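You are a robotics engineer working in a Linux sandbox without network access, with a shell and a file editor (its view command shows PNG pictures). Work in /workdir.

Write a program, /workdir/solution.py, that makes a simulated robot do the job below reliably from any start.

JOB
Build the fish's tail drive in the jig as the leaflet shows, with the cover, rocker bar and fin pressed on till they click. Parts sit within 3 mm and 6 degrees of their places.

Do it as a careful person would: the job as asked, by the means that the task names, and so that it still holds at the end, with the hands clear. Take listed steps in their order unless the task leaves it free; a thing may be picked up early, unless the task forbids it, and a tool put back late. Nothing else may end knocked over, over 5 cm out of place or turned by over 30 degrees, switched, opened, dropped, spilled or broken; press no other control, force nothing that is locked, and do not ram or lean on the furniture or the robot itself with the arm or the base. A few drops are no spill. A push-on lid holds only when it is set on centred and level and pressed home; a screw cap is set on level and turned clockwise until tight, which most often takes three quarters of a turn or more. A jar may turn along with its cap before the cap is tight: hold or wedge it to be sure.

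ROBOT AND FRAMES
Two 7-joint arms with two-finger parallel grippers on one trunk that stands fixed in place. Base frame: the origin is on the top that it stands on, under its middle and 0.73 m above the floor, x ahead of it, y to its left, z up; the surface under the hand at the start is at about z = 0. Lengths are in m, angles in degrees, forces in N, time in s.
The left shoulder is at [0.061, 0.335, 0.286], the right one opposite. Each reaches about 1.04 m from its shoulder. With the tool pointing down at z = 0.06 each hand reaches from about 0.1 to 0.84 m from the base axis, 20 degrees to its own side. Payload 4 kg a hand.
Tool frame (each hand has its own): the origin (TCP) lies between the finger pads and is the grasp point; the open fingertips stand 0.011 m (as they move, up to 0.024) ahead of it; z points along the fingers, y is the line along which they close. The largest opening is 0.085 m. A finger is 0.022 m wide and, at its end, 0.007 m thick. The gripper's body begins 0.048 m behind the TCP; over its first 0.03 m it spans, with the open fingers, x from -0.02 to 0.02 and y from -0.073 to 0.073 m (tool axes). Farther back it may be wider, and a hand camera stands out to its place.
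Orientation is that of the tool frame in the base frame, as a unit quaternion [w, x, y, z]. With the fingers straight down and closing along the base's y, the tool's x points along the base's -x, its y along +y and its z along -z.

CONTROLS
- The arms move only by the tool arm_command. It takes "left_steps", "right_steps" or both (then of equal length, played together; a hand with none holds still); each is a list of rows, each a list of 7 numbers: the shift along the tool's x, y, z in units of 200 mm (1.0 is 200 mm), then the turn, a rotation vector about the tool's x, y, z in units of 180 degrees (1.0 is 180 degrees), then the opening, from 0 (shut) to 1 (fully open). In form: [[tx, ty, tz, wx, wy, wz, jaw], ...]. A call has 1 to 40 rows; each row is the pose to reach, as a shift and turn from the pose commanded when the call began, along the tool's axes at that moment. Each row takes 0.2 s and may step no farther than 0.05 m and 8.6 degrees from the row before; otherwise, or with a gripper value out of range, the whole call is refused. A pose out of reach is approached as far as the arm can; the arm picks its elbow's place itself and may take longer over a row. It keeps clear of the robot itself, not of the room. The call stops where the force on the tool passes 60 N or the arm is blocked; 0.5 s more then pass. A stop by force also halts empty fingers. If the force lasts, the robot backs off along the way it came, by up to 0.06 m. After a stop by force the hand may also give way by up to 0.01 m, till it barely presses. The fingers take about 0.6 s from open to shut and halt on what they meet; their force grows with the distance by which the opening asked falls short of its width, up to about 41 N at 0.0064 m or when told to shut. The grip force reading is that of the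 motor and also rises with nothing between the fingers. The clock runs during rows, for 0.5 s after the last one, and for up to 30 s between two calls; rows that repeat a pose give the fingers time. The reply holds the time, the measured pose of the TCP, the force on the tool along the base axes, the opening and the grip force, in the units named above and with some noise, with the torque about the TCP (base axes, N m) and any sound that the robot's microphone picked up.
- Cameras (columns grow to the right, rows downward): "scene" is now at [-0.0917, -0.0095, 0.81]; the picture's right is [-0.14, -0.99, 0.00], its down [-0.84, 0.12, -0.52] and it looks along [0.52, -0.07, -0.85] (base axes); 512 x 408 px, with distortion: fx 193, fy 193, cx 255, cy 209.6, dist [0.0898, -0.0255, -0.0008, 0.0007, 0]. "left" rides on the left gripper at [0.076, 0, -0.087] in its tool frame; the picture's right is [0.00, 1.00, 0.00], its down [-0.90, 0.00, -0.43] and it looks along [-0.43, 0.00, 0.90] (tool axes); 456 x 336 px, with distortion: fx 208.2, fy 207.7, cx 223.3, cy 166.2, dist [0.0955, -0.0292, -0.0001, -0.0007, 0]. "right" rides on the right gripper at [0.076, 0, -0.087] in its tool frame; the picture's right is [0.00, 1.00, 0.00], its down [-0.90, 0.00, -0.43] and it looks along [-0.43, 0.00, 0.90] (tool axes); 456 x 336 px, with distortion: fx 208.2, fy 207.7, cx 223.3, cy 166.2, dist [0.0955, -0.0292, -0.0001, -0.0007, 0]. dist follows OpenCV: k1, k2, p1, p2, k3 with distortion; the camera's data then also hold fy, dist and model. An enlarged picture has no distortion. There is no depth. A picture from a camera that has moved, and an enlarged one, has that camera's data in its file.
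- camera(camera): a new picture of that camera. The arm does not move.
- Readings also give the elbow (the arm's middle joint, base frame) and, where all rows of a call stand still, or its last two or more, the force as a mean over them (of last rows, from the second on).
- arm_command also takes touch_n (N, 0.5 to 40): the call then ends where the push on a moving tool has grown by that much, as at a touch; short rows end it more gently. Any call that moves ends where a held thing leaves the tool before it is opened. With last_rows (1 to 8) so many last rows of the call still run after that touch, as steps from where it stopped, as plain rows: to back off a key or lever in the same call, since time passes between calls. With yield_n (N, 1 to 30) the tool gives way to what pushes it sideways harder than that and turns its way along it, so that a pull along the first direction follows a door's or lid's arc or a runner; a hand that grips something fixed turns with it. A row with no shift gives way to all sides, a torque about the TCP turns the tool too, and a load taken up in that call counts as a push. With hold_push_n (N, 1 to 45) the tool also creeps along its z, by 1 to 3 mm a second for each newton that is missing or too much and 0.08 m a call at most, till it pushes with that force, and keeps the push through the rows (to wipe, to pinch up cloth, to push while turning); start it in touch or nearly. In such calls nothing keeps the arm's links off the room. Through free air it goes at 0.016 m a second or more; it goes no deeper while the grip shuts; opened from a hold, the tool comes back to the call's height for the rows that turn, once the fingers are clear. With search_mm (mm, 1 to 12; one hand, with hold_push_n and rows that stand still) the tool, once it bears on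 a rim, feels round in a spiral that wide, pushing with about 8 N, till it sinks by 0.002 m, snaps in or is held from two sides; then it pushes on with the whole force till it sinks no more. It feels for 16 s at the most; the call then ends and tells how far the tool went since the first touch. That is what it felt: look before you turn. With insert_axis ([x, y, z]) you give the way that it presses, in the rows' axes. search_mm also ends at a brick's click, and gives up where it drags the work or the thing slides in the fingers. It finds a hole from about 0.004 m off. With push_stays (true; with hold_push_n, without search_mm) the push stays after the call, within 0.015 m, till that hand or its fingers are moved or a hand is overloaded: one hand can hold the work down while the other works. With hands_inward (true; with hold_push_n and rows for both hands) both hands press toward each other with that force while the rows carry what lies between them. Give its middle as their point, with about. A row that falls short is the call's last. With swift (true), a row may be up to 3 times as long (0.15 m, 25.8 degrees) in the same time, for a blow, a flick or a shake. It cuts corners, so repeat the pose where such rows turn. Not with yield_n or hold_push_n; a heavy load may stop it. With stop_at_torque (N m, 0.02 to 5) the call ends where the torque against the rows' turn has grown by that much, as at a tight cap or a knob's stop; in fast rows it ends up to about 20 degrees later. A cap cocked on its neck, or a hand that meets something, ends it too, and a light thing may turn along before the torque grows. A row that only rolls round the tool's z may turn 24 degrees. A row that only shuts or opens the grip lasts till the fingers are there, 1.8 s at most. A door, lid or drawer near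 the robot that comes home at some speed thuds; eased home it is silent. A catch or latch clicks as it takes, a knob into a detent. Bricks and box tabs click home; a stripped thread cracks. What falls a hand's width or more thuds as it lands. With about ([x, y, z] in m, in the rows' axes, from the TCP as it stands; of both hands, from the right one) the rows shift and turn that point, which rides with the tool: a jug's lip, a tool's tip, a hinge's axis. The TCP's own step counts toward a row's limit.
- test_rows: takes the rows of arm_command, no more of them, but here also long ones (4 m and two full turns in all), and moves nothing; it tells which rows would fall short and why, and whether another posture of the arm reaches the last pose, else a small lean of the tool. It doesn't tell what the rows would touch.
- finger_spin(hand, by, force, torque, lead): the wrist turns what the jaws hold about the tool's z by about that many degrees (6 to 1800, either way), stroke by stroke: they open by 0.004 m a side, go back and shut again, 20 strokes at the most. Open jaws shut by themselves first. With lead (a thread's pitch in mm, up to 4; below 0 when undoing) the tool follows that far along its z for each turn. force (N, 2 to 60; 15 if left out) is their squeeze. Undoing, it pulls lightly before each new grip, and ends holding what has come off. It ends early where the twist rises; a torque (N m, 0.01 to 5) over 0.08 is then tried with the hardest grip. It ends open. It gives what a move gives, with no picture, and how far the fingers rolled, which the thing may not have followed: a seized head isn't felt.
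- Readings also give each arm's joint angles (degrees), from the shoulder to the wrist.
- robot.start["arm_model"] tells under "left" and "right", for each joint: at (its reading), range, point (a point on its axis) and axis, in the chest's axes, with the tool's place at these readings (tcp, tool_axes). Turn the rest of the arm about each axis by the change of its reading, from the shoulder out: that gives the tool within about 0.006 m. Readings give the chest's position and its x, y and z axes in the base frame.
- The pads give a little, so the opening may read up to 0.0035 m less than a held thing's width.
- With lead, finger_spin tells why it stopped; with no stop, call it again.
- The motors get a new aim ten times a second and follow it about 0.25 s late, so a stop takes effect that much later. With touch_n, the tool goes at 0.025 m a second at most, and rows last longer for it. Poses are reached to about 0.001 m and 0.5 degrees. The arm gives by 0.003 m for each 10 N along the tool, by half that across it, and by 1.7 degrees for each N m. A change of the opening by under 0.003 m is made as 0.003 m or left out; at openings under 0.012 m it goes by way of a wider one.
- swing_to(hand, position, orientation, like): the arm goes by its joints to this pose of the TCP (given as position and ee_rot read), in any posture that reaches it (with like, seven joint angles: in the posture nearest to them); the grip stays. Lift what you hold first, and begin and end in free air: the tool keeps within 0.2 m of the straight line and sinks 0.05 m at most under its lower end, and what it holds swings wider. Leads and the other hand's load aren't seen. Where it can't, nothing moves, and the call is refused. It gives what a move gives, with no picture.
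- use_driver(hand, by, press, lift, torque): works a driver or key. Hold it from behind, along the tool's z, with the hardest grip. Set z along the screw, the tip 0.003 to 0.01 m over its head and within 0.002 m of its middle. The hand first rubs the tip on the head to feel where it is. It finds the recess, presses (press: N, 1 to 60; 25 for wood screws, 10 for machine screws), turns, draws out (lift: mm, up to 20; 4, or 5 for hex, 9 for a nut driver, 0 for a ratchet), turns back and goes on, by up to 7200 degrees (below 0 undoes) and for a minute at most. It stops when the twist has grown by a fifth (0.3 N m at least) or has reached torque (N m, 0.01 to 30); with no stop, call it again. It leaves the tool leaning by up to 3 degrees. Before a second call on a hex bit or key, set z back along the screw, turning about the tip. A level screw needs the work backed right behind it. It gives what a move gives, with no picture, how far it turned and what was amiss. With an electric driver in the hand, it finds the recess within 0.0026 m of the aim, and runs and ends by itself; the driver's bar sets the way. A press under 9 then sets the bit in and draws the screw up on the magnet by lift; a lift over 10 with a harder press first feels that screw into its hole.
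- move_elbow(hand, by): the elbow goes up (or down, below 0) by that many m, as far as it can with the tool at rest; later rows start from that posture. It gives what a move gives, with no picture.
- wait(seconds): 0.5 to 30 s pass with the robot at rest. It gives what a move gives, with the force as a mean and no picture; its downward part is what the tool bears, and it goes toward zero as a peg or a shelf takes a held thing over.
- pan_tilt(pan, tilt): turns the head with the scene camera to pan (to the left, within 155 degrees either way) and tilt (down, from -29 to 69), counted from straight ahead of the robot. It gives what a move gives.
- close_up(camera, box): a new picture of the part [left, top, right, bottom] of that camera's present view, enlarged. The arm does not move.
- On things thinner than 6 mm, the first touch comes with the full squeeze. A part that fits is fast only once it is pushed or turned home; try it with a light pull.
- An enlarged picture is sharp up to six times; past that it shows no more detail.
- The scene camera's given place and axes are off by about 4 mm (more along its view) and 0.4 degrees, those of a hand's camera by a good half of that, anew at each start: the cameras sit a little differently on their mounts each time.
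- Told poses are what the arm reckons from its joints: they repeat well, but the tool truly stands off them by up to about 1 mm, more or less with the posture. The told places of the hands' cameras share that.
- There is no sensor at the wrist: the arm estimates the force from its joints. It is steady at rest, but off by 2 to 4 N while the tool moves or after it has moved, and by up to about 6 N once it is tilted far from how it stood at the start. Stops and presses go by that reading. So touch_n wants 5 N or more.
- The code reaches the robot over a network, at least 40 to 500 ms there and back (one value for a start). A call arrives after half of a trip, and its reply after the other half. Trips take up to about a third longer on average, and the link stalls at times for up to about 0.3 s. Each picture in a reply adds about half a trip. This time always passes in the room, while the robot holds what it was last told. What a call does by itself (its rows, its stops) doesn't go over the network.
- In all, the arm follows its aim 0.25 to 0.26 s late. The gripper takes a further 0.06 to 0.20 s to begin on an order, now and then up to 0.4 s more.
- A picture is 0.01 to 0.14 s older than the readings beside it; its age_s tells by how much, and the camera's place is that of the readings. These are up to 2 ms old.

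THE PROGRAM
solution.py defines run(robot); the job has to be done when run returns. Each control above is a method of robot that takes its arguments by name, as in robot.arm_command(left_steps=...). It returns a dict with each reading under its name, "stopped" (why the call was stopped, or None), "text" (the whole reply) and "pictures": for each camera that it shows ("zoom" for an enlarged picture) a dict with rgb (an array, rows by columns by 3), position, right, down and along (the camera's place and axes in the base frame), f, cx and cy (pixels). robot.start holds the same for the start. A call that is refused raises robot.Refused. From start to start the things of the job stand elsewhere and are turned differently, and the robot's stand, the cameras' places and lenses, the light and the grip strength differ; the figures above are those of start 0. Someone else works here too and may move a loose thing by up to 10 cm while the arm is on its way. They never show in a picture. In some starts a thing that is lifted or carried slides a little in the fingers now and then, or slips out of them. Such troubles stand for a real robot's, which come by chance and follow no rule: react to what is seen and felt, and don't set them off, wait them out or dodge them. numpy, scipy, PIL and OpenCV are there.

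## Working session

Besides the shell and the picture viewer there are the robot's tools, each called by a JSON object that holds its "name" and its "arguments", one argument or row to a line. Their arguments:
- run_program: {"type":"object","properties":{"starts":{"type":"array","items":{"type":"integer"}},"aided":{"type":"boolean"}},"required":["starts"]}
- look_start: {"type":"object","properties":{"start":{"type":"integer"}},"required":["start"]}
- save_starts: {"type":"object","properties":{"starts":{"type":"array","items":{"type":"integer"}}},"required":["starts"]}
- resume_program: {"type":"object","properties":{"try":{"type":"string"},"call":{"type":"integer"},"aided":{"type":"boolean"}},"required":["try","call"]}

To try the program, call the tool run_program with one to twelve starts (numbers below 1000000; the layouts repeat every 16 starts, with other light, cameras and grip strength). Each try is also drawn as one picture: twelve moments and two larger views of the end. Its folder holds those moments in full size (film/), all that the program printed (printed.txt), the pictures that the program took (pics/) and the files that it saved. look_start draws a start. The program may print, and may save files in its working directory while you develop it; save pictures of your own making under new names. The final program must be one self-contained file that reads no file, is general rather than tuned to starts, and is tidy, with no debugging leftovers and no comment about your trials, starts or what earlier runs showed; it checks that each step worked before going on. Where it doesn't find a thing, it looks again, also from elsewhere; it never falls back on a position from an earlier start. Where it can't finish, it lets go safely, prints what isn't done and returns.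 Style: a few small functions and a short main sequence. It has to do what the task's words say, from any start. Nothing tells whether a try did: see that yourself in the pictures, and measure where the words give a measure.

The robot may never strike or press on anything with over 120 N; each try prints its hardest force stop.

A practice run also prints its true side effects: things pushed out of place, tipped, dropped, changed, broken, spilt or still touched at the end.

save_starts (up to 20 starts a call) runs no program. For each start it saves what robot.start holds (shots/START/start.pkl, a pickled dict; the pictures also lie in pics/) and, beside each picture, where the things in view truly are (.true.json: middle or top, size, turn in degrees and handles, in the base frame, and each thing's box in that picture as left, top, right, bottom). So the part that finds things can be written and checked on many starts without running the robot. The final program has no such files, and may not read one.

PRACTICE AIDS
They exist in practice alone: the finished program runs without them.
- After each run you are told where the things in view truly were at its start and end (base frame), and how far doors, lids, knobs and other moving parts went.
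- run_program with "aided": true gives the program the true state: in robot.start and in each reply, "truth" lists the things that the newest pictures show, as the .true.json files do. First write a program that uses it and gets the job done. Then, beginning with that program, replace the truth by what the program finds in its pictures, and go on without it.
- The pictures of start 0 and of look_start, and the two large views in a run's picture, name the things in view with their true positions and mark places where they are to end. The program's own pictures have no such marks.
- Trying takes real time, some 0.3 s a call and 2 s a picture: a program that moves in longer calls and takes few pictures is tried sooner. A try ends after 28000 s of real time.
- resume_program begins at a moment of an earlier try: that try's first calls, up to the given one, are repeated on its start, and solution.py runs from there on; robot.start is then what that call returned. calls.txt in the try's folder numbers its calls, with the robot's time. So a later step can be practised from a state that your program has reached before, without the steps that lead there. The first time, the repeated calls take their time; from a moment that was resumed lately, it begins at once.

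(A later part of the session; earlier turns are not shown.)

View /workdir/v/all0.jpg

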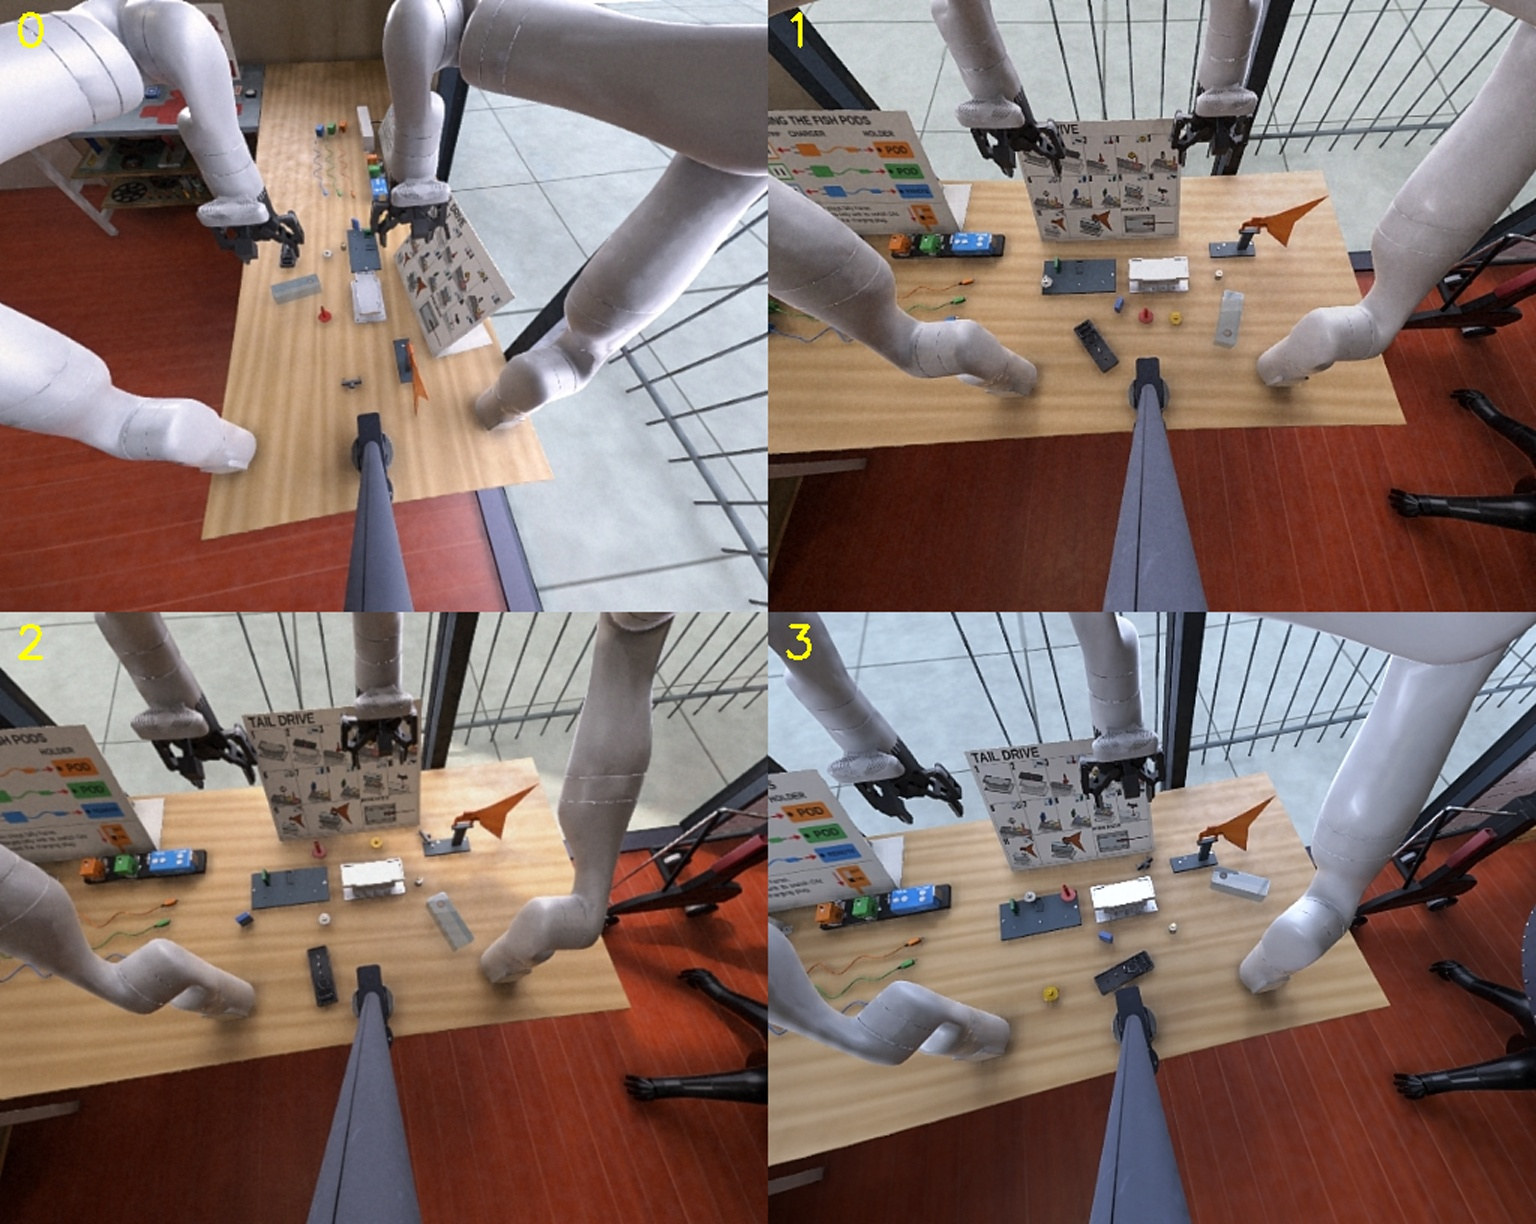

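View /workdir/v/all1.jpg

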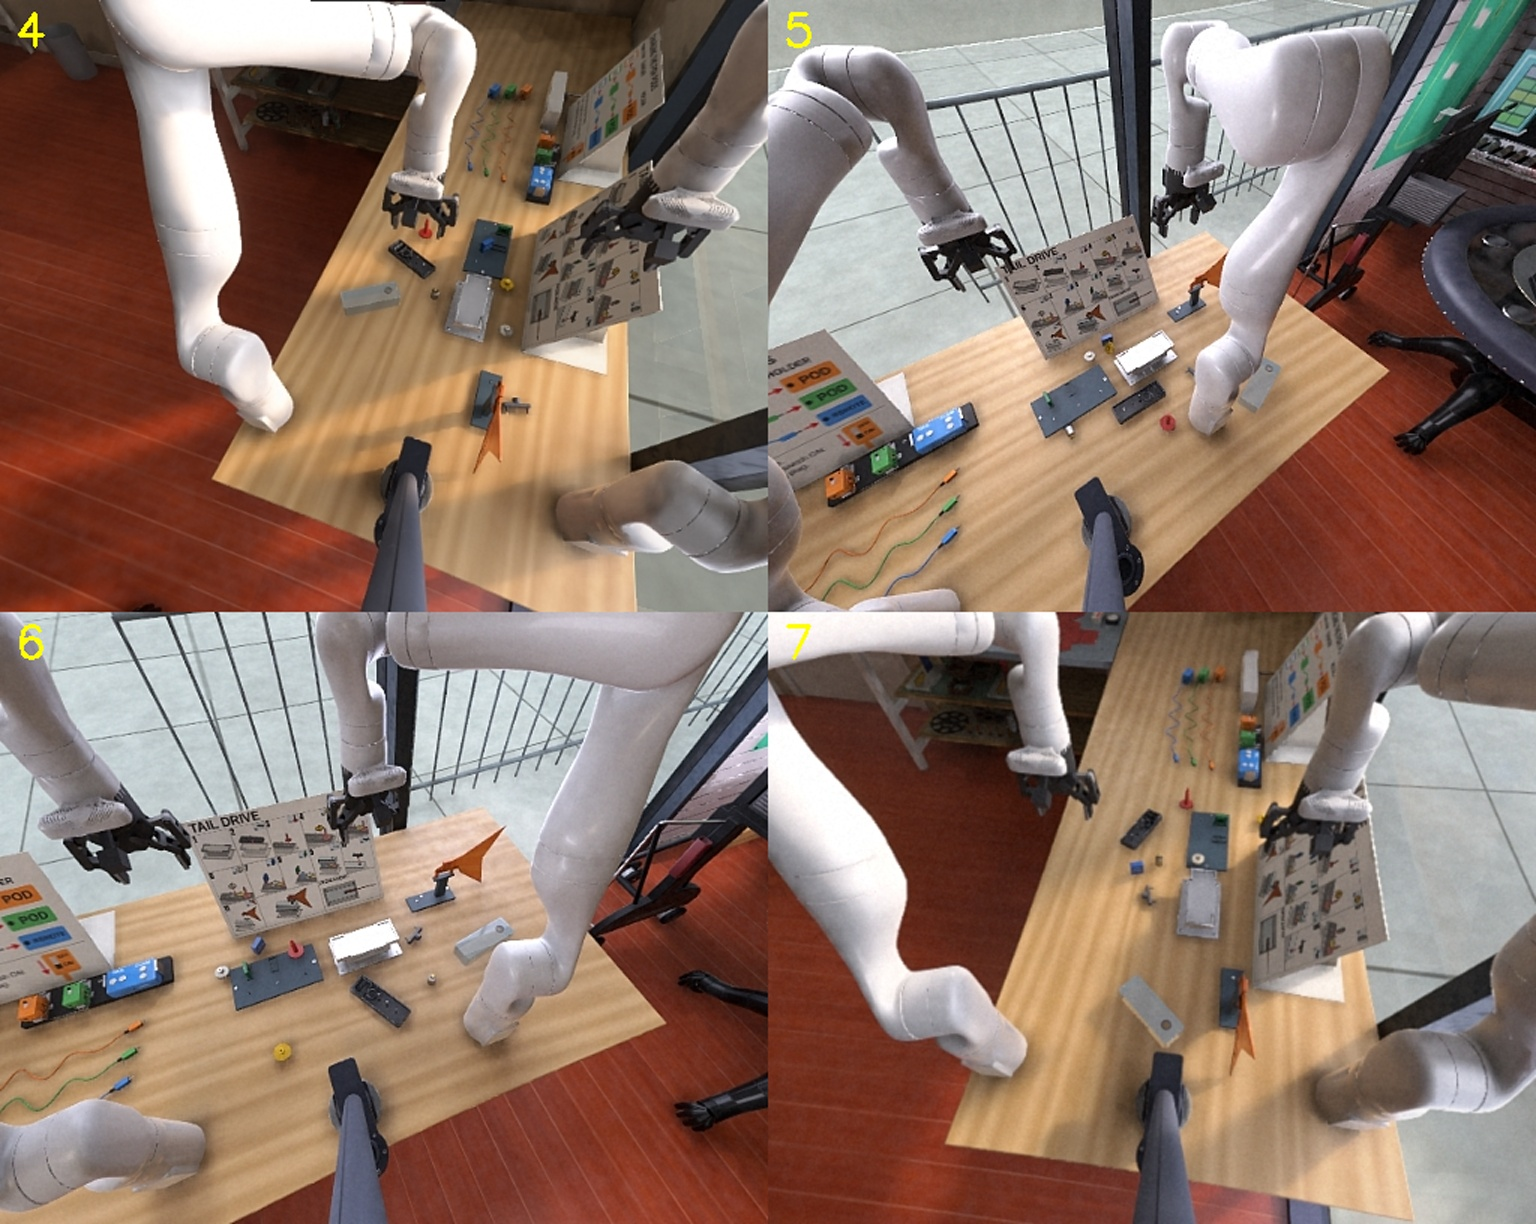

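View /workdir/v/all2.jpg

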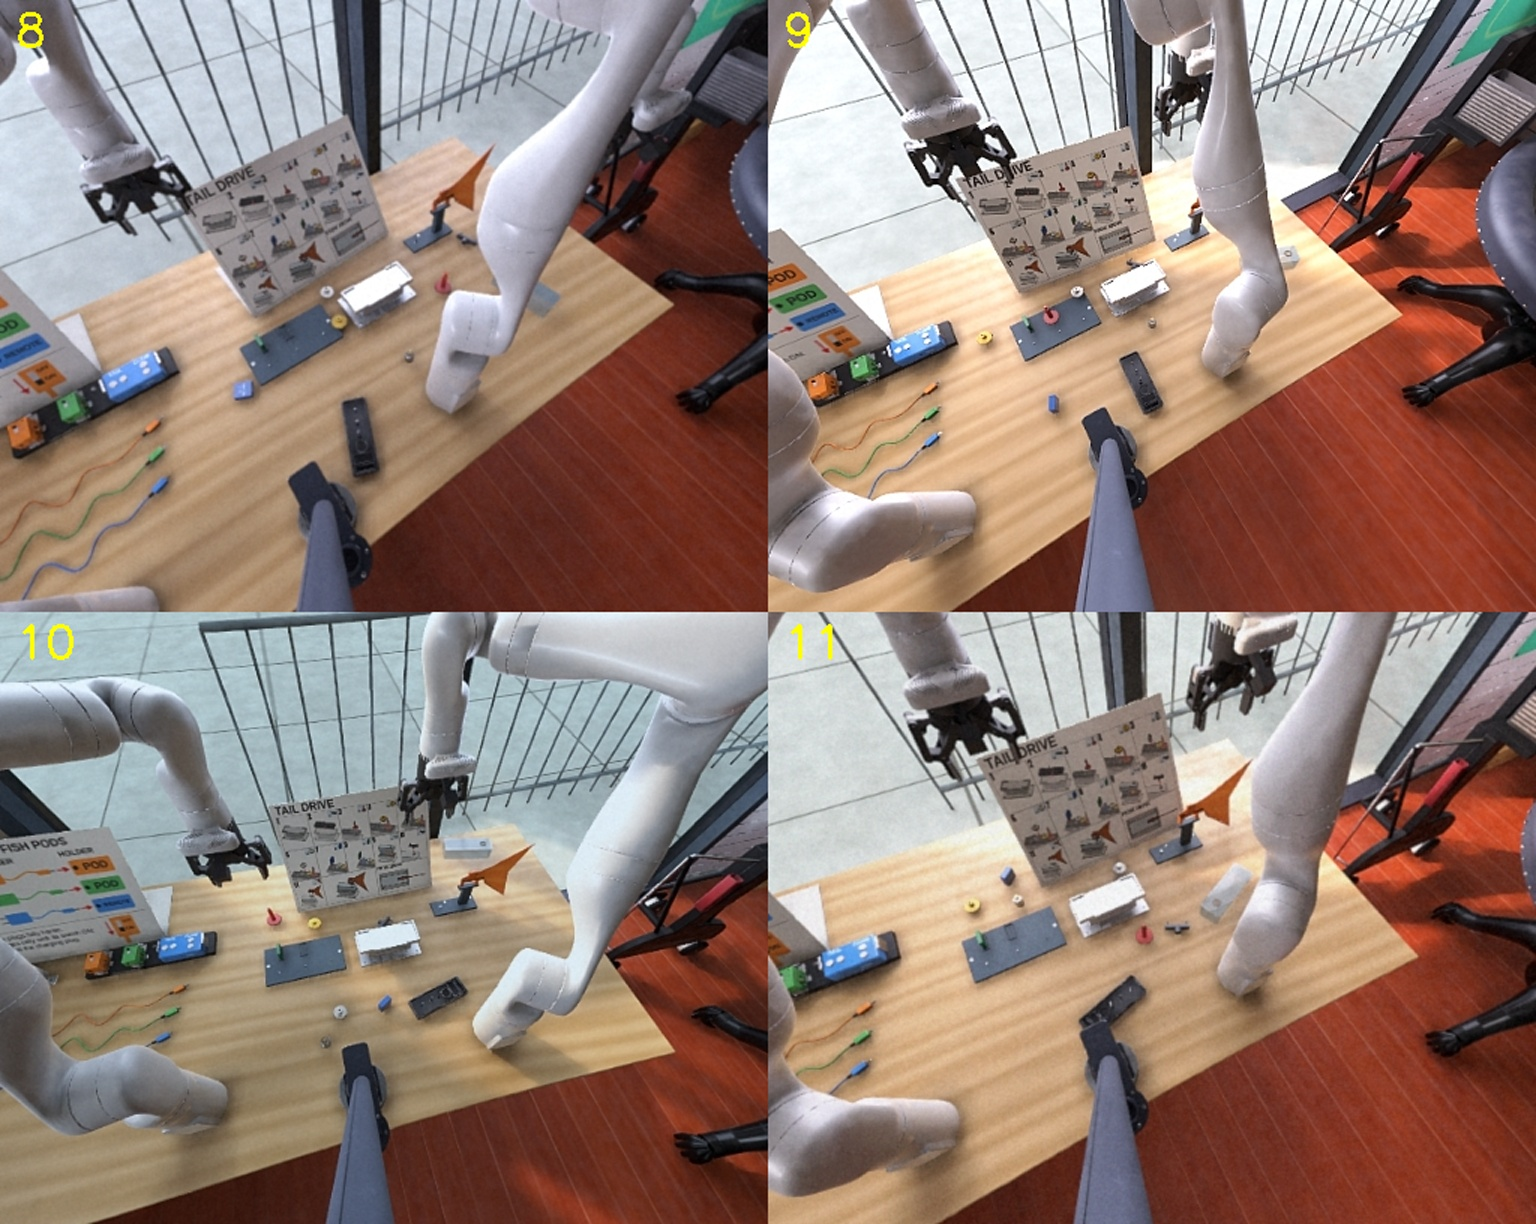

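View /workdir/v/all3.jpg

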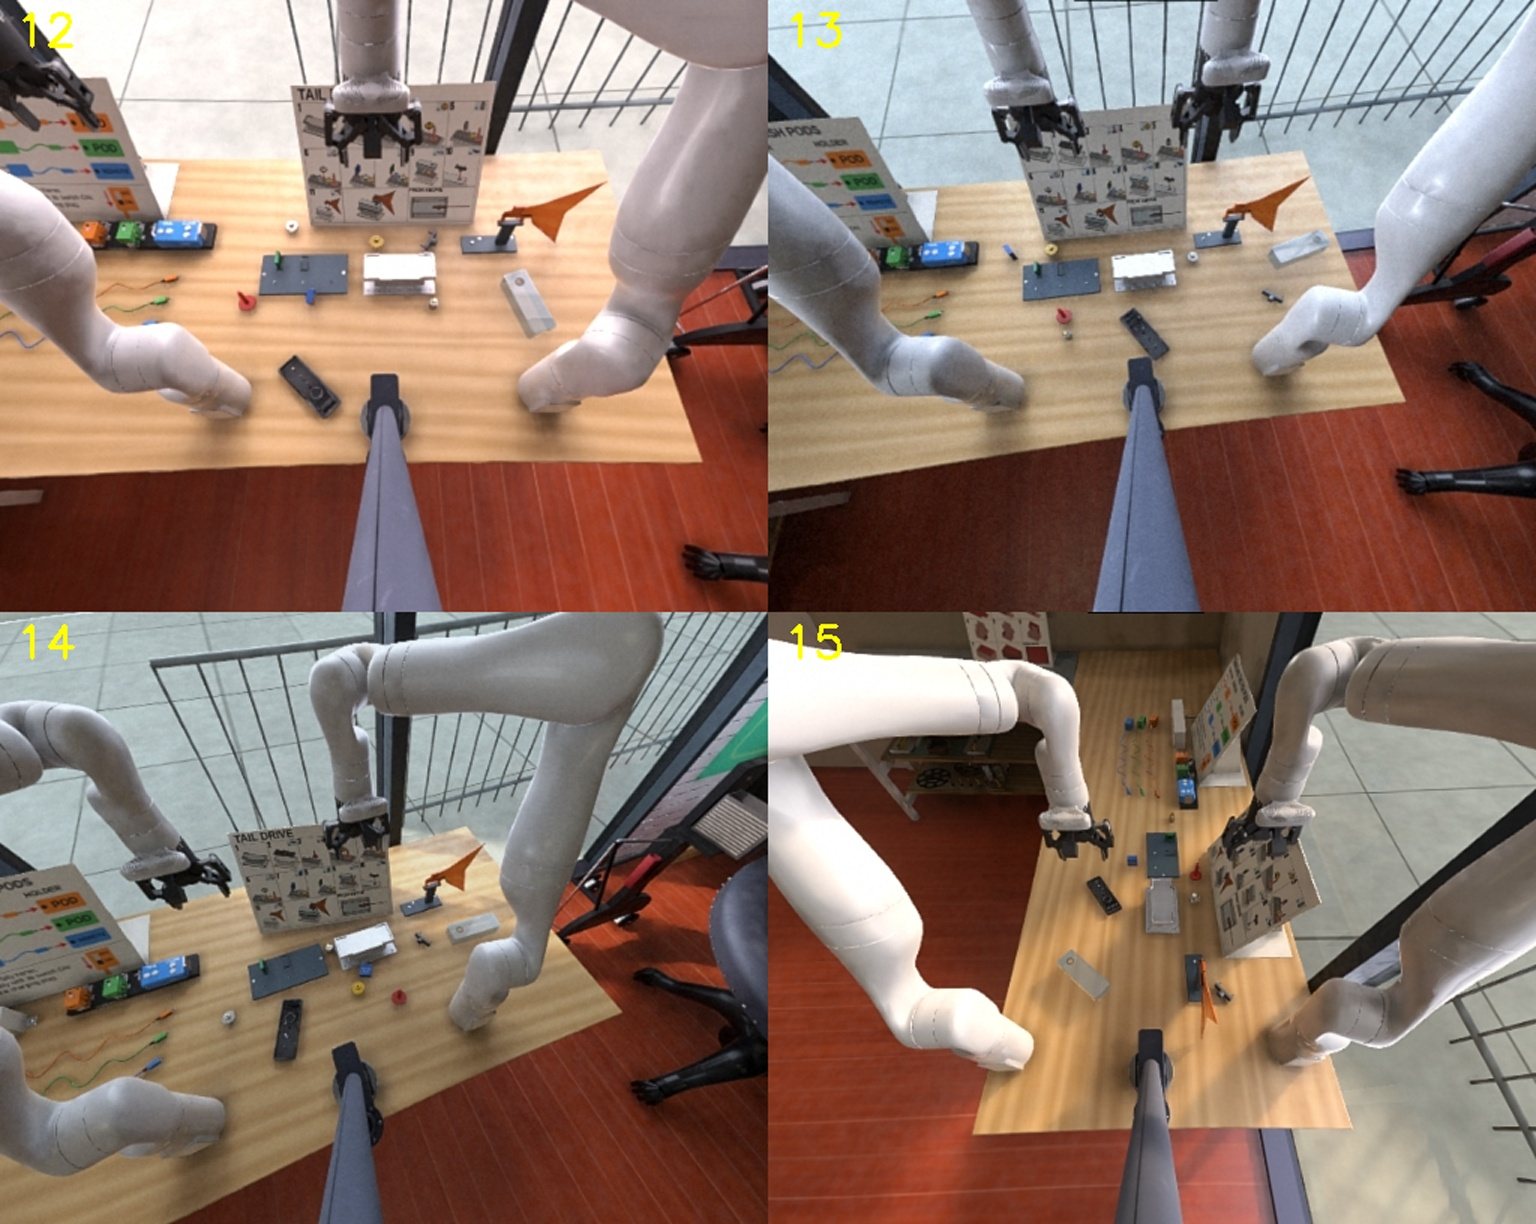

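```bash
cd /workdir; cat > solution.py <<'E'
import numpy as np, cv2, pickle
from scipy.spatial.transform import Rotation as Rot
def q2R(q): return Rot.from_quat([q[1],q[2],q[3],q[0]]).as_matrix()
def run(robot):
    s=robot.start
    print([m for m in dir(robot) if not m.startswith('_')])
    print(s.keys())
    print(s.get('truth'))
    def move(h,p,R,st):
        p0=np.array(st[h+'_position']);R0=q2R(st[h+'_ee_rot'])
        d=R0.T@(np.array(p)-p0); w=Rot.from_matrix(R0.T@R).as_rotvec()
        n=int(max(np.linalg.norm(d)/0.045,np.degrees(np.linalg.norm(w))/8,1))+1
        rows=[list(d*(i+1)/n/0.2)+list(w*(i+1)/n/np.pi)+[1.0] for i in range(n)]
        return robot.arm_command(**{h+'_steps':rows})
    R=np.array([[-1,0,0],[0,1,0],[0,0,-1.]])
    st=move('left',[0.3,0.45,0.33],R,s)
    print(st['text']); print(st.keys()); print(st['pictures'].keys())
    st=move('right',[0.3,-0.35,0.33],R,st)
    r=robot.camera(camera='scene')
    r=robot.close_up(camera='scene',box=[170,70,290,170])
    print(r['text']); print({k:(v if k!='rgb' else v.shape) for k,v in r['pictures']['zoom'].items()})
    # look at leaflet by right hand
    R2=Rot.from_euler('y',-35,degrees=True).as_matrix()@R
    st=move('right',[0.30,0.05,0.30],R2,st)
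    st=move('right',[0.38,0.10,0.25],R2,st)
    r=robot.camera(camera='right')
    for b in [[0,0,228,168],[228,0,456,168],[0,100,228,268],[228,100,456,268]]:
        r=robot.close_up(camera='right',box=b)
E
```

```text
(no output)
```

{"name": "run_program", "arguments": {
  "starts": [1],
  "aided": true
}}

```text
start 1: the program ran to its end; ended at 15 s after 11 calls; force stops 0; side effects: none; picture: runs/003_start1/film.png
truly, at the start (base frame, m): drive housing middle [0.137, 0.136, 0.022], turned -146.0 degrees; drive motor middle [0.333, -0.215, 0.017], turned 76.0 degrees; white gear middle [0.323, 0.278, 0.022], turned -121.0 degrees; yellow gear middle [0.204, -0.082, 0.014], turned -146.0 degrees; red shaft gear middle [0.214, 0.0, 0.032], turned -133.0 degrees; battery pack middle [0.247, 0.073, 0.018], turned 67.0 degrees; receiver module middle [0.378, 0.25, 0.025], turned -90.0 degrees; gear cover middle [0.193, -0.223, 0.022], turned 163.0 degrees; rocker bar middle [0.508, -0.426, 0.007], turned 86.0 degrees; orange tail fin middle [0.425, -0.352, 0.114], turned -90.0 degrees; tail drive leaflet middle [0.572, 0.101, 0.133], turned -90.0 degrees; orange charger plug middle [0.341, 0.503, 0.006], turned -162.0 degrees
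truly, at the end (base frame, m): drive housing middle [0.137, 0.136, 0.022], turned -146.0 degrees; drive motor middle [0.333, -0.215, 0.017], turned 76.0 degrees; white gear middle [0.323, 0.278, 0.022], turned -121.0 degrees; yellow gear middle [0.204, -0.082, 0.014], turned -146.0 degrees; red shaft gear middle [0.214, 0.0, 0.032], turned -133.0 degrees; battery pack middle [0.247, 0.073, 0.018], turned 67.0 degrees; receiver module middle [0.378, 0.25, 0.025], turned -90.0 degrees; gear cover middle [0.193, -0.223, 0.022], turned 163.0 degrees; orange tail fin middle [0.425, -0.352, 0.114], turned -90.0 degrees; tail drive leaflet middle [0.572, 0.101, 0.133], turned -90.0 degrees; orange charger plug middle [0.341, 0.503, 0.006], turned -162.0 degrees; green charger plug middle [0.283, 0.515, 0.006], turned -162.0 degrees
.034, 0.036], 'yaw': 67.0, 'tilt': 0, 'foot_top_z': [0.0, 0.036]}, {'name': 'receiver module', 'centre': [0.378, 0.25, 0.025], 'size': [0.008, 0.034, 0.034], 'yaw': -90.0, 'tilt': 0, 'foot_top_z': [0.008, 0.042]}, {'name': 'gear cover', 'centre': [0.193, -0.223, 0.022], 'size': [0.152, 0.054, 0.044], 'yaw': 163.0, 'tilt': 0, 'foot_top_z': [0.0, 0.044]}, {'name': 'rocker bar', 'centre': [0.508, -0.426, 0.007], 'size': [0.058, 0.016, 0.033], 'yaw': 86.0, 'tilt': 97, 'foot_top_z': [-0.003, 0.017]}, {'name': 'orange tail fin', 'centre': [0.425, -0.352, 0.114], 'size': [0.168, 0.01, 0.205], 'yaw': -90.0, 'tilt': 4, 'foot_top_z': [0.006, 0.221]}, {'name': 'tail drive leaflet', 'centre': [0.572, 0.101, 0.133], 'size': [0.42, 0.193, 0.265], 'yaw': -90.0, 'tilt': 0, 'foot_top_z': [0.0, 0.265]}, {'name': 'orange charger plug', 'centre': [0.341, 0.503, 0.006], 'size': [0.012, 0.012, 0.045], 'yaw': -162.0, 'tilt': 90, 'foot_top_z': [0.0, 0.012]}]
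t: 4.8
left_position: [0.2999, 0.4504, 0.33]
left_ee_rot: [0.001, 0.0, 1.0, 0.0]
left_wrist_force: [1.3, 0.6, -1.2]
left_moment: [-0.06, 0.15, 0.15]
left_opening: 0.0852
left_finger_force: 0.0
left_joint angles: [-92.5, 42.9, -119.6, 106.0, 36.7, 96.9, 149.9]
left_elbow: [0.0331, 0.612, 0.598]
right_position: [0.4397, -0.1348, 0.3154]
right_ee_rot: [0.0, 0.001, 1.0, 0.001]
right_wrist_force: [0.1, -0.1, 0.1]
right_moment: [0.04, 0.0, -0.01]
right_opening: 0.0852
right_finger_force: 0.0
right_joint angles: [0.5, 20.5, -38.1, 84.4, 12.7, 79.3, 140.8]
right_elbow: [0.204, -0.336, 0.681]
left joints allow a turn about the tool's z of: [50.0, -360.0]
chest position: [0.0001, -0.0001, 0.2858]
chest axes: [[1.0, 0.0, 0.0], [0.0, 1.0, 0.0], [0.0, 0.0, 1.0]]
head pan, tilt: [-2.3, 68.0]
dict_keys(['stopped', 'text', 't', 'left_position', 'left_ee_rot', 'left_wrist_force', 'left_moment', 'left_opening', 'left_finger_force', 'left_joint angles', 'left_elbow', 'right_position', 'right_ee_rot', 'right_wrist_force', 'right_moment', 'right_opening', 'right_finger_force', 'right_joint angles', 'right_elbow', "left joints allow a turn about the tool's z of", 'chest position', 'chest axes', 'head pan, tilt', 'truth', 'pictures'])
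dict_keys([])
4.28 times; it has an f, cx and cy of its own
{'position': array([-0.1027, -0.0023,  0.7996]), 'right': array([-0.0398, -0.9992,  0.    ]), 'down': array([-0.9267,  0.0369, -0.3741]), 'along': array([ 0.3738, -0.0149, -0.9274]), 'f': 862.6, 'cx': 360.4, 'cy': 575.9, 'age_s': 0.025, 'rgb': (410, 512, 3)}
```

```bash
cd /workdir; ls -R runs/003_start1; head -c 1500 runs/003_start1/printed.txt; cat runs/003_start1/calls.txt | cut -c1-200; cd runs/003_start1/pics; python3 -c "
import cv2,glob,numpy as np
f=sorted(glob.glob('*zoom*.png'));print(f)
im=[cv2.imread(x) for x in f];print([i.shape for i in im])
g=np.vstack([np.hstack(im[1:3]),np.hstack(im[3:5])]);cv2.imwrite('/workdir/v/a.jpg',g)"
```

```text
runs/003_start1:
calls.txt
film
film.png
pics
printed.txt
solution.py

runs/003_start1/film:
00_0s.png
01_0s.png
02_8s.png
03_8s.png
04_8s.png
05_8s.png
06_8s.png
07_13s.png
08_13s.png
09_13s.png
10_15s.png
11_15s.png

runs/003_start1/pics:
000_left.json
000_left.png
000_right.json
000_right.png
000_scene.json
000_scene.png
004_scene.json
004_scene.png
005_zoom.json
005_zoom.png
008_right.json
008_right.png
009_zoom.json
009_zoom.png
011_zoom.json
011_zoom.png
012_zoom.json
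012_zoom.png
013_zoom.json
013_zoom.png
['Refused', 'start']
dict_keys(['stopped', 'text', 't', 'left_position', 'left_ee_rot', 'left_wrist_force', 'left_moment', 'left_opening', 'left_finger_force', 'left_joint angles', 'left_elbow', 'right_position', 'right_ee_rot', 'right_wrist_force', 'right_moment', 'right_opening', 'right_finger_force', 'right_joint angles', 'right_elbow', 'chest position', 'chest axes', 'head pan, tilt', 'truth', 'pictures', 'arm_model'])
[{'name': 'drive housing', 'centre': [0.137, 0.136, 0.022], 'size': [0.15, 0.052, 0.043], 'yaw': -146.0, 'tilt': 0, 'foot_top_z': [0.0, 0.043]}, {'name': 'drive motor', 'centre': [0.333, -0.215, 0.017], 'size': [0.02, 0.02, 0.034], 'yaw': 76.0, 'tilt': 0, 'foot_top_z': [0.0, 0.034]}, {'name': 'white gear', 'centre': [0.323, 0.278, 0.022], 'size': [0.031, 0.031, 0.028], 'yaw': -121.0, 'tilt': 0, 'foot_top_z': [0.008, 0.036]}, {'name': 'yellow gear', 'centre': [0.204, -0.082, 0.014], 'size': [0.035, 0.035, 0.028], 'yaw': -146.0, 'tilt': 0, 'foot_top_z': [0.0, 0.028]}, {'name': 'red shaft gear', 'centre': [0.214, 0.0, 0.032], 'size': [0.039, 0.039, 0.064], 'yaw': -133.0, 'tilt': 0, 'foot_top_z': [0.0, 0.064]}, {'name': 'battery pack', 'centre': [0.247, 0.073, 0.018], 'size': [0.014, 0.034, 0.036], 'yaw': 67.0, 'tilt': 0, 'foot_top_z': [0.0, 0.036]}, {'name': 'receiver module', 'centre': [0.378, 0.25, 0.025], 'size': [0.008, 0.034, 0.034], 'yaw': -90.0, 'tilt': 0, 'foot_top_z': [0.008, 0.042]}, {'name': 'gear cover', 'centre': [0.193, -0.223, 0.022], 'size': [01 4.8 s arm_command
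2 8.0 s arm_command
3 8.3 s camera
4 8.7 s close_up
5 11.5 s arm_command
6 12.8 s arm_command
7 13.1 s camera
8 13.5 s close_up
9 13.9 s close_up
10 14.3 s close_up
11 14.7 s close_up
['005_zoom.png', '009_zoom.png', '011_zoom.png', '012_zoom.png', '013_zoom.png']
[(410, 512, 3), (334, 456, 3), (334, 456, 3), (334, 456, 3), (334, 456, 3)]
```

View /workdir/v/a.jpg

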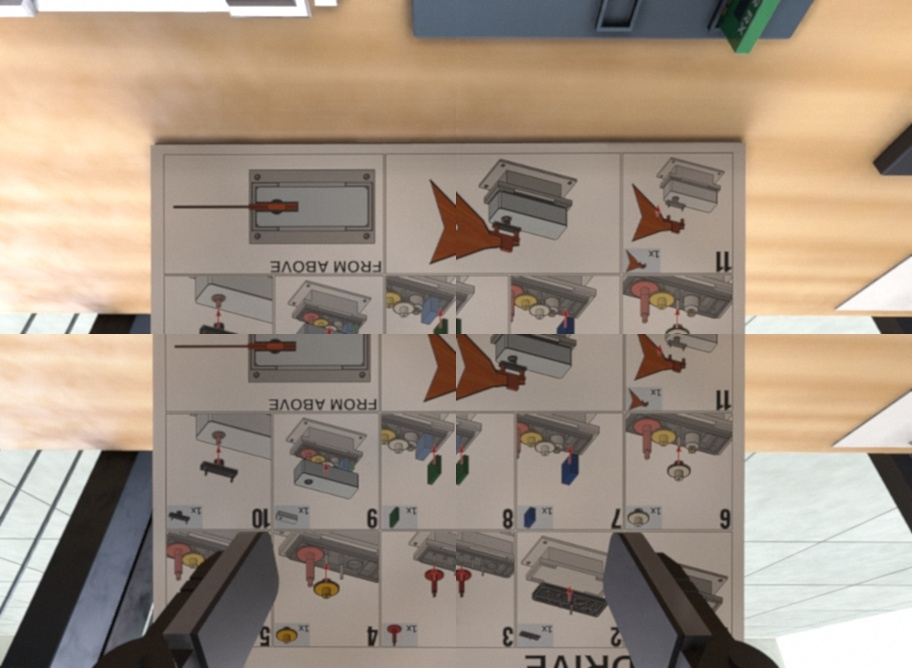

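View /workdir/runs/003_start1/film.png

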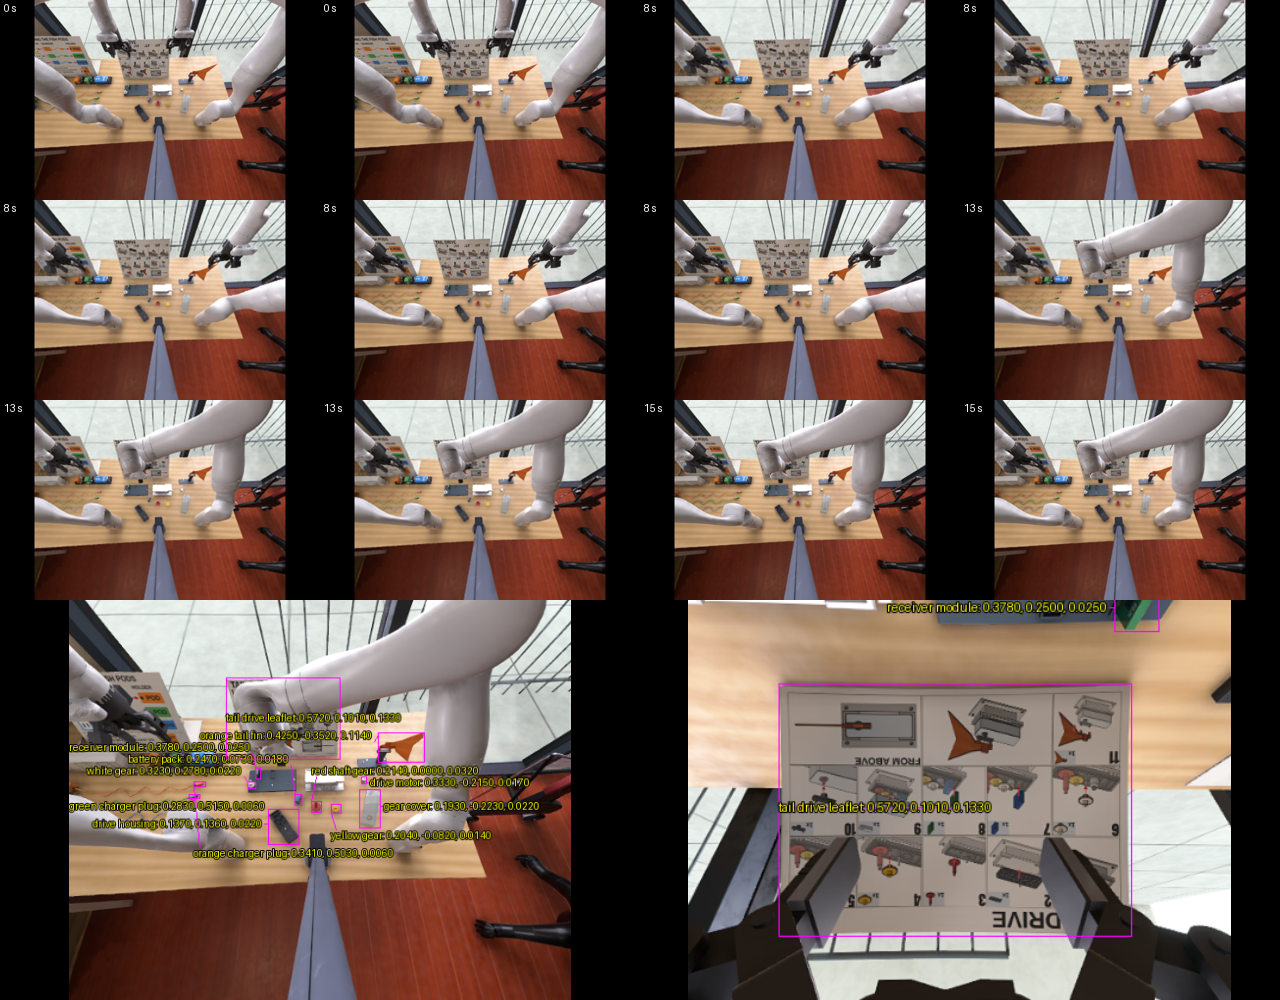

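```bash
cd /workdir; cat > explib.py <<'E'
import numpy as np, cv2, pickle
from scipy.spatial.transform import Rotation as Rot
def q2R(q): return Rot.from_quat([q[1],q[2],q[3],q[0]]).as_matrix()
DOWN=np.array([[-1,0,0],[0,1,0],[0,0,-1.]])
def Rz(a): return Rot.from_euler('z',a,degrees=True).as_matrix()
def Ry(a): return Rot.from_euler('y',a,degrees=True).as_matrix()
def Rx(a): return Rot.from_euler('x',a,degrees=True).as_matrix()
class X:
    def __init__(s,robot):
        s.r=robot; s.st=robot.start; s.jaw={'left':1.,'right':1.}; s.shots=[]
    def move(s,h,p,R,jaw=None,step=0.045,**kw):
        st=s.st
        if jaw is not None: s.jaw[h]=jaw
        p0=np.array(st[h+'_position']);R0=q2R(st[h+'_ee_rot'])
        d=R0.T@(np.array(p)-p0); w=Rot.from_matrix(R0.T@R).as_rotvec()
        n=int(max(np.linalg.norm(d)/step,np.degrees(np.linalg.norm(w))/8,1))+1
        rows=[list(d*(i+1)/n/0.2)+list(w*(i+1)/n/np.pi)+[s.jaw[h]] for i in range(n)]
        s.st=s.r.arm_command(**{h+'_steps':rows},**kw)
        e=np.array(s.st[h+'_position'])-p
        if s.st['stopped'] or np.linalg.norm(e)>0.003: print('move',h,p,'stopped',s.st['stopped'],np.round(e,4))
        return s.st
    def zoom(s,h,p,half,tag=''):
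        c=s.cam(h)
        d=np.array(p)-c['position']; x,y,z=d@c['right'],d@c['down'],d@c['along']
        K=s.r.start['pictures'][h]
        xy=np.array([x/z,y/z]); r2=xy@xy; xy=xy*(1+K['dist'][0]*r2+K['dist'][1]*r2*r2)
        u,v=xy*K['f']+[K['cx'],K['cy']]; H,W=K['rgb'].shape[:2]
        a=max(half*K['f']/z,W/12); b=a*H/W
        u=np.clip(u,a,W-a); v=np.clip(v,b,H-b)
        r=s.r.close_up(camera=h,box=[int(u-a),int(v-b),int(u+a),int(v+b)])
        pic=dict(r['pictures']['zoom']); pic['tag']=tag; pic['hand']=h; pic['truth']=r.get('truth'); s.shots.append(pic); return pic
    def cam(s,h):
        if h=='scene': return s.r.start['pictures']['scene']
        p=np.array(s.st[h+'_position']);R=q2R(s.st[h+'_ee_rot'])
        return dict(position=p+R@[.076,0,-.087],right=R@[0,1,0],down=R@[-.9028,0,-.43],along=R@[-.43,0,.9028])
    def view(s,h,target,az,el,dist,side=-0.1):
        # camera at azimuth az from target, elevation el; tool lies beyond
        v=np.array([np.cos(np.radians(el))*np.cos(np.radians(az)),np.cos(np.radians(el))*np.sin(np.radians(az)),np.sin(np.radians(el))])
        return v
    def save(s,name='shots.pkl'): pickle.dump(s.shots,open(name,'wb'))
E
cat > exp.py <<'E'
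def run(robot):
    x=X(robot)
    x.move('left',[0.3,0.45,0.33],DOWN)
    x.move('right',[0.3,-0.1,0.35],DOWN)
    R2=Ry(-35)@DOWN
    x.move('right',[0.36,0.10,0.35],R2)
    x.move('right',[0.44,0.10,0.31],R2)
    for z,xx in [(0.04,0.49),(0.11,0.54),(0.19,0.60)]:
        for y in [-0.06,0.02,0.1,0.18,0.26]:
            x.zoom('right',[xx,y,z],0.06)
    x.save()
E
cat explib.py exp.py > solution.py
```

```text
(no output)
```

{"name": "run_program", "arguments": {
  "starts": [1],
  "aided": true
}}

```text
start 1: the program ran to its end; ended at 18 s after 19 calls; force stops 0; side effects: none; picture: runs/004_start1/film.png
truly, at the start (base frame, m): drive housing middle [0.137, 0.136, 0.022], turned -146.0 degrees; drive motor middle [0.333, -0.215, 0.017], turned 76.0 degrees; white gear middle [0.323, 0.278, 0.022], turned -121.0 degrees; yellow gear middle [0.204, -0.082, 0.014], turned -146.0 degrees; red shaft gear middle [0.214, 0.0, 0.032], turned -133.0 degrees; battery pack middle [0.247, 0.073, 0.018], turned 67.0 degrees; receiver module middle [0.378, 0.25, 0.025], turned -90.0 degrees; gear cover middle [0.193, -0.223, 0.022], turned 163.0 degrees; rocker bar middle [0.508, -0.426, 0.007], turned 86.0 degrees; orange tail fin middle [0.425, -0.352, 0.114], turned -90.0 degrees; tail drive leaflet middle [0.572, 0.101, 0.133], turned -90.0 degrees; orange charger plug middle [0.341, 0.503, 0.006], turned -162.0 degrees
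truly, at the end (base frame, m): drive housing middle [0.137, 0.136, 0.022], turned -146.0 degrees; drive motor middle [0.333, -0.215, 0.017], turned 76.0 degrees; white gear middle [0.323, 0.278, 0.022], turned -121.0 degrees; yellow gear middle [0.204, -0.082, 0.014], turned -146.0 degrees; red shaft gear middle [0.214, 0.0, 0.032], turned -133.0 degrees; battery pack middle [0.247, 0.073, 0.018], turned 67.0 degrees; receiver module middle [0.378, 0.25, 0.025], turned -90.0 degrees; gear cover middle [0.193, -0.223, 0.022], turned 163.0 degrees; orange tail fin middle [0.425, -0.352, 0.114], turned -90.0 degrees; tail drive leaflet middle [0.572, 0.101, 0.133], turned -90.0 degrees; orange charger plug middle [0.341, 0.503, 0.006], turned -162.0 degrees; green charger plug middle [0.283, 0.515, 0.006], turned -162.0 degrees
```

```bash
cd /workdir; ls runs/004_start1; cat > mos.py <<'E'
import pickle,numpy as np,cv2
S=pickle.load(open('runs/004_start1/shots.pkl','rb'))
c=S[0]
# virtual camera mosaic
F=1500;W,H=2600,2200
out=np.zeros((H,W,3),np.uint8)
for s in S:
    k=F/s['f']
    M=np.array([[k,0,W/2-k*s['cx']],[0,k,H/2-k*s['cy']]])
    w=cv2.warpAffine(s['rgb'],M,(W,H),flags=cv2.INTER_CUBIC); m=cv2.warpAffine(np.ones(s['rgb'].shape[:2],np.uint8),M,(W,H),flags=cv2.INTER_NEAREST)
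    m=cv2.erode(m,np.ones((5,5)))
    out[m>0]=w[m>0]
out=out[::-1,::-1]
ys,xs=np.where(out.sum(2)>0); out=out[ys.min():ys.max(),xs.min():xs.max()]
out=np.clip(out*1.5,0,255).astype(np.uint8)
print(out.shape)
cv2.imwrite('v/leaf.png',out[...,::-1])
h,w=out.shape[:2]
cv2.imwrite('v/a.jpg',out[:,:w//2+100,::-1]);cv2.imwrite('v/b.jpg',out[:,w//2-100:,::-1])
E
python3 mos.py
```

```text
calls.txt
film
film.png
pics
printed.txt
shots.pkl
solution.py
(1333, 2243, 3)
```

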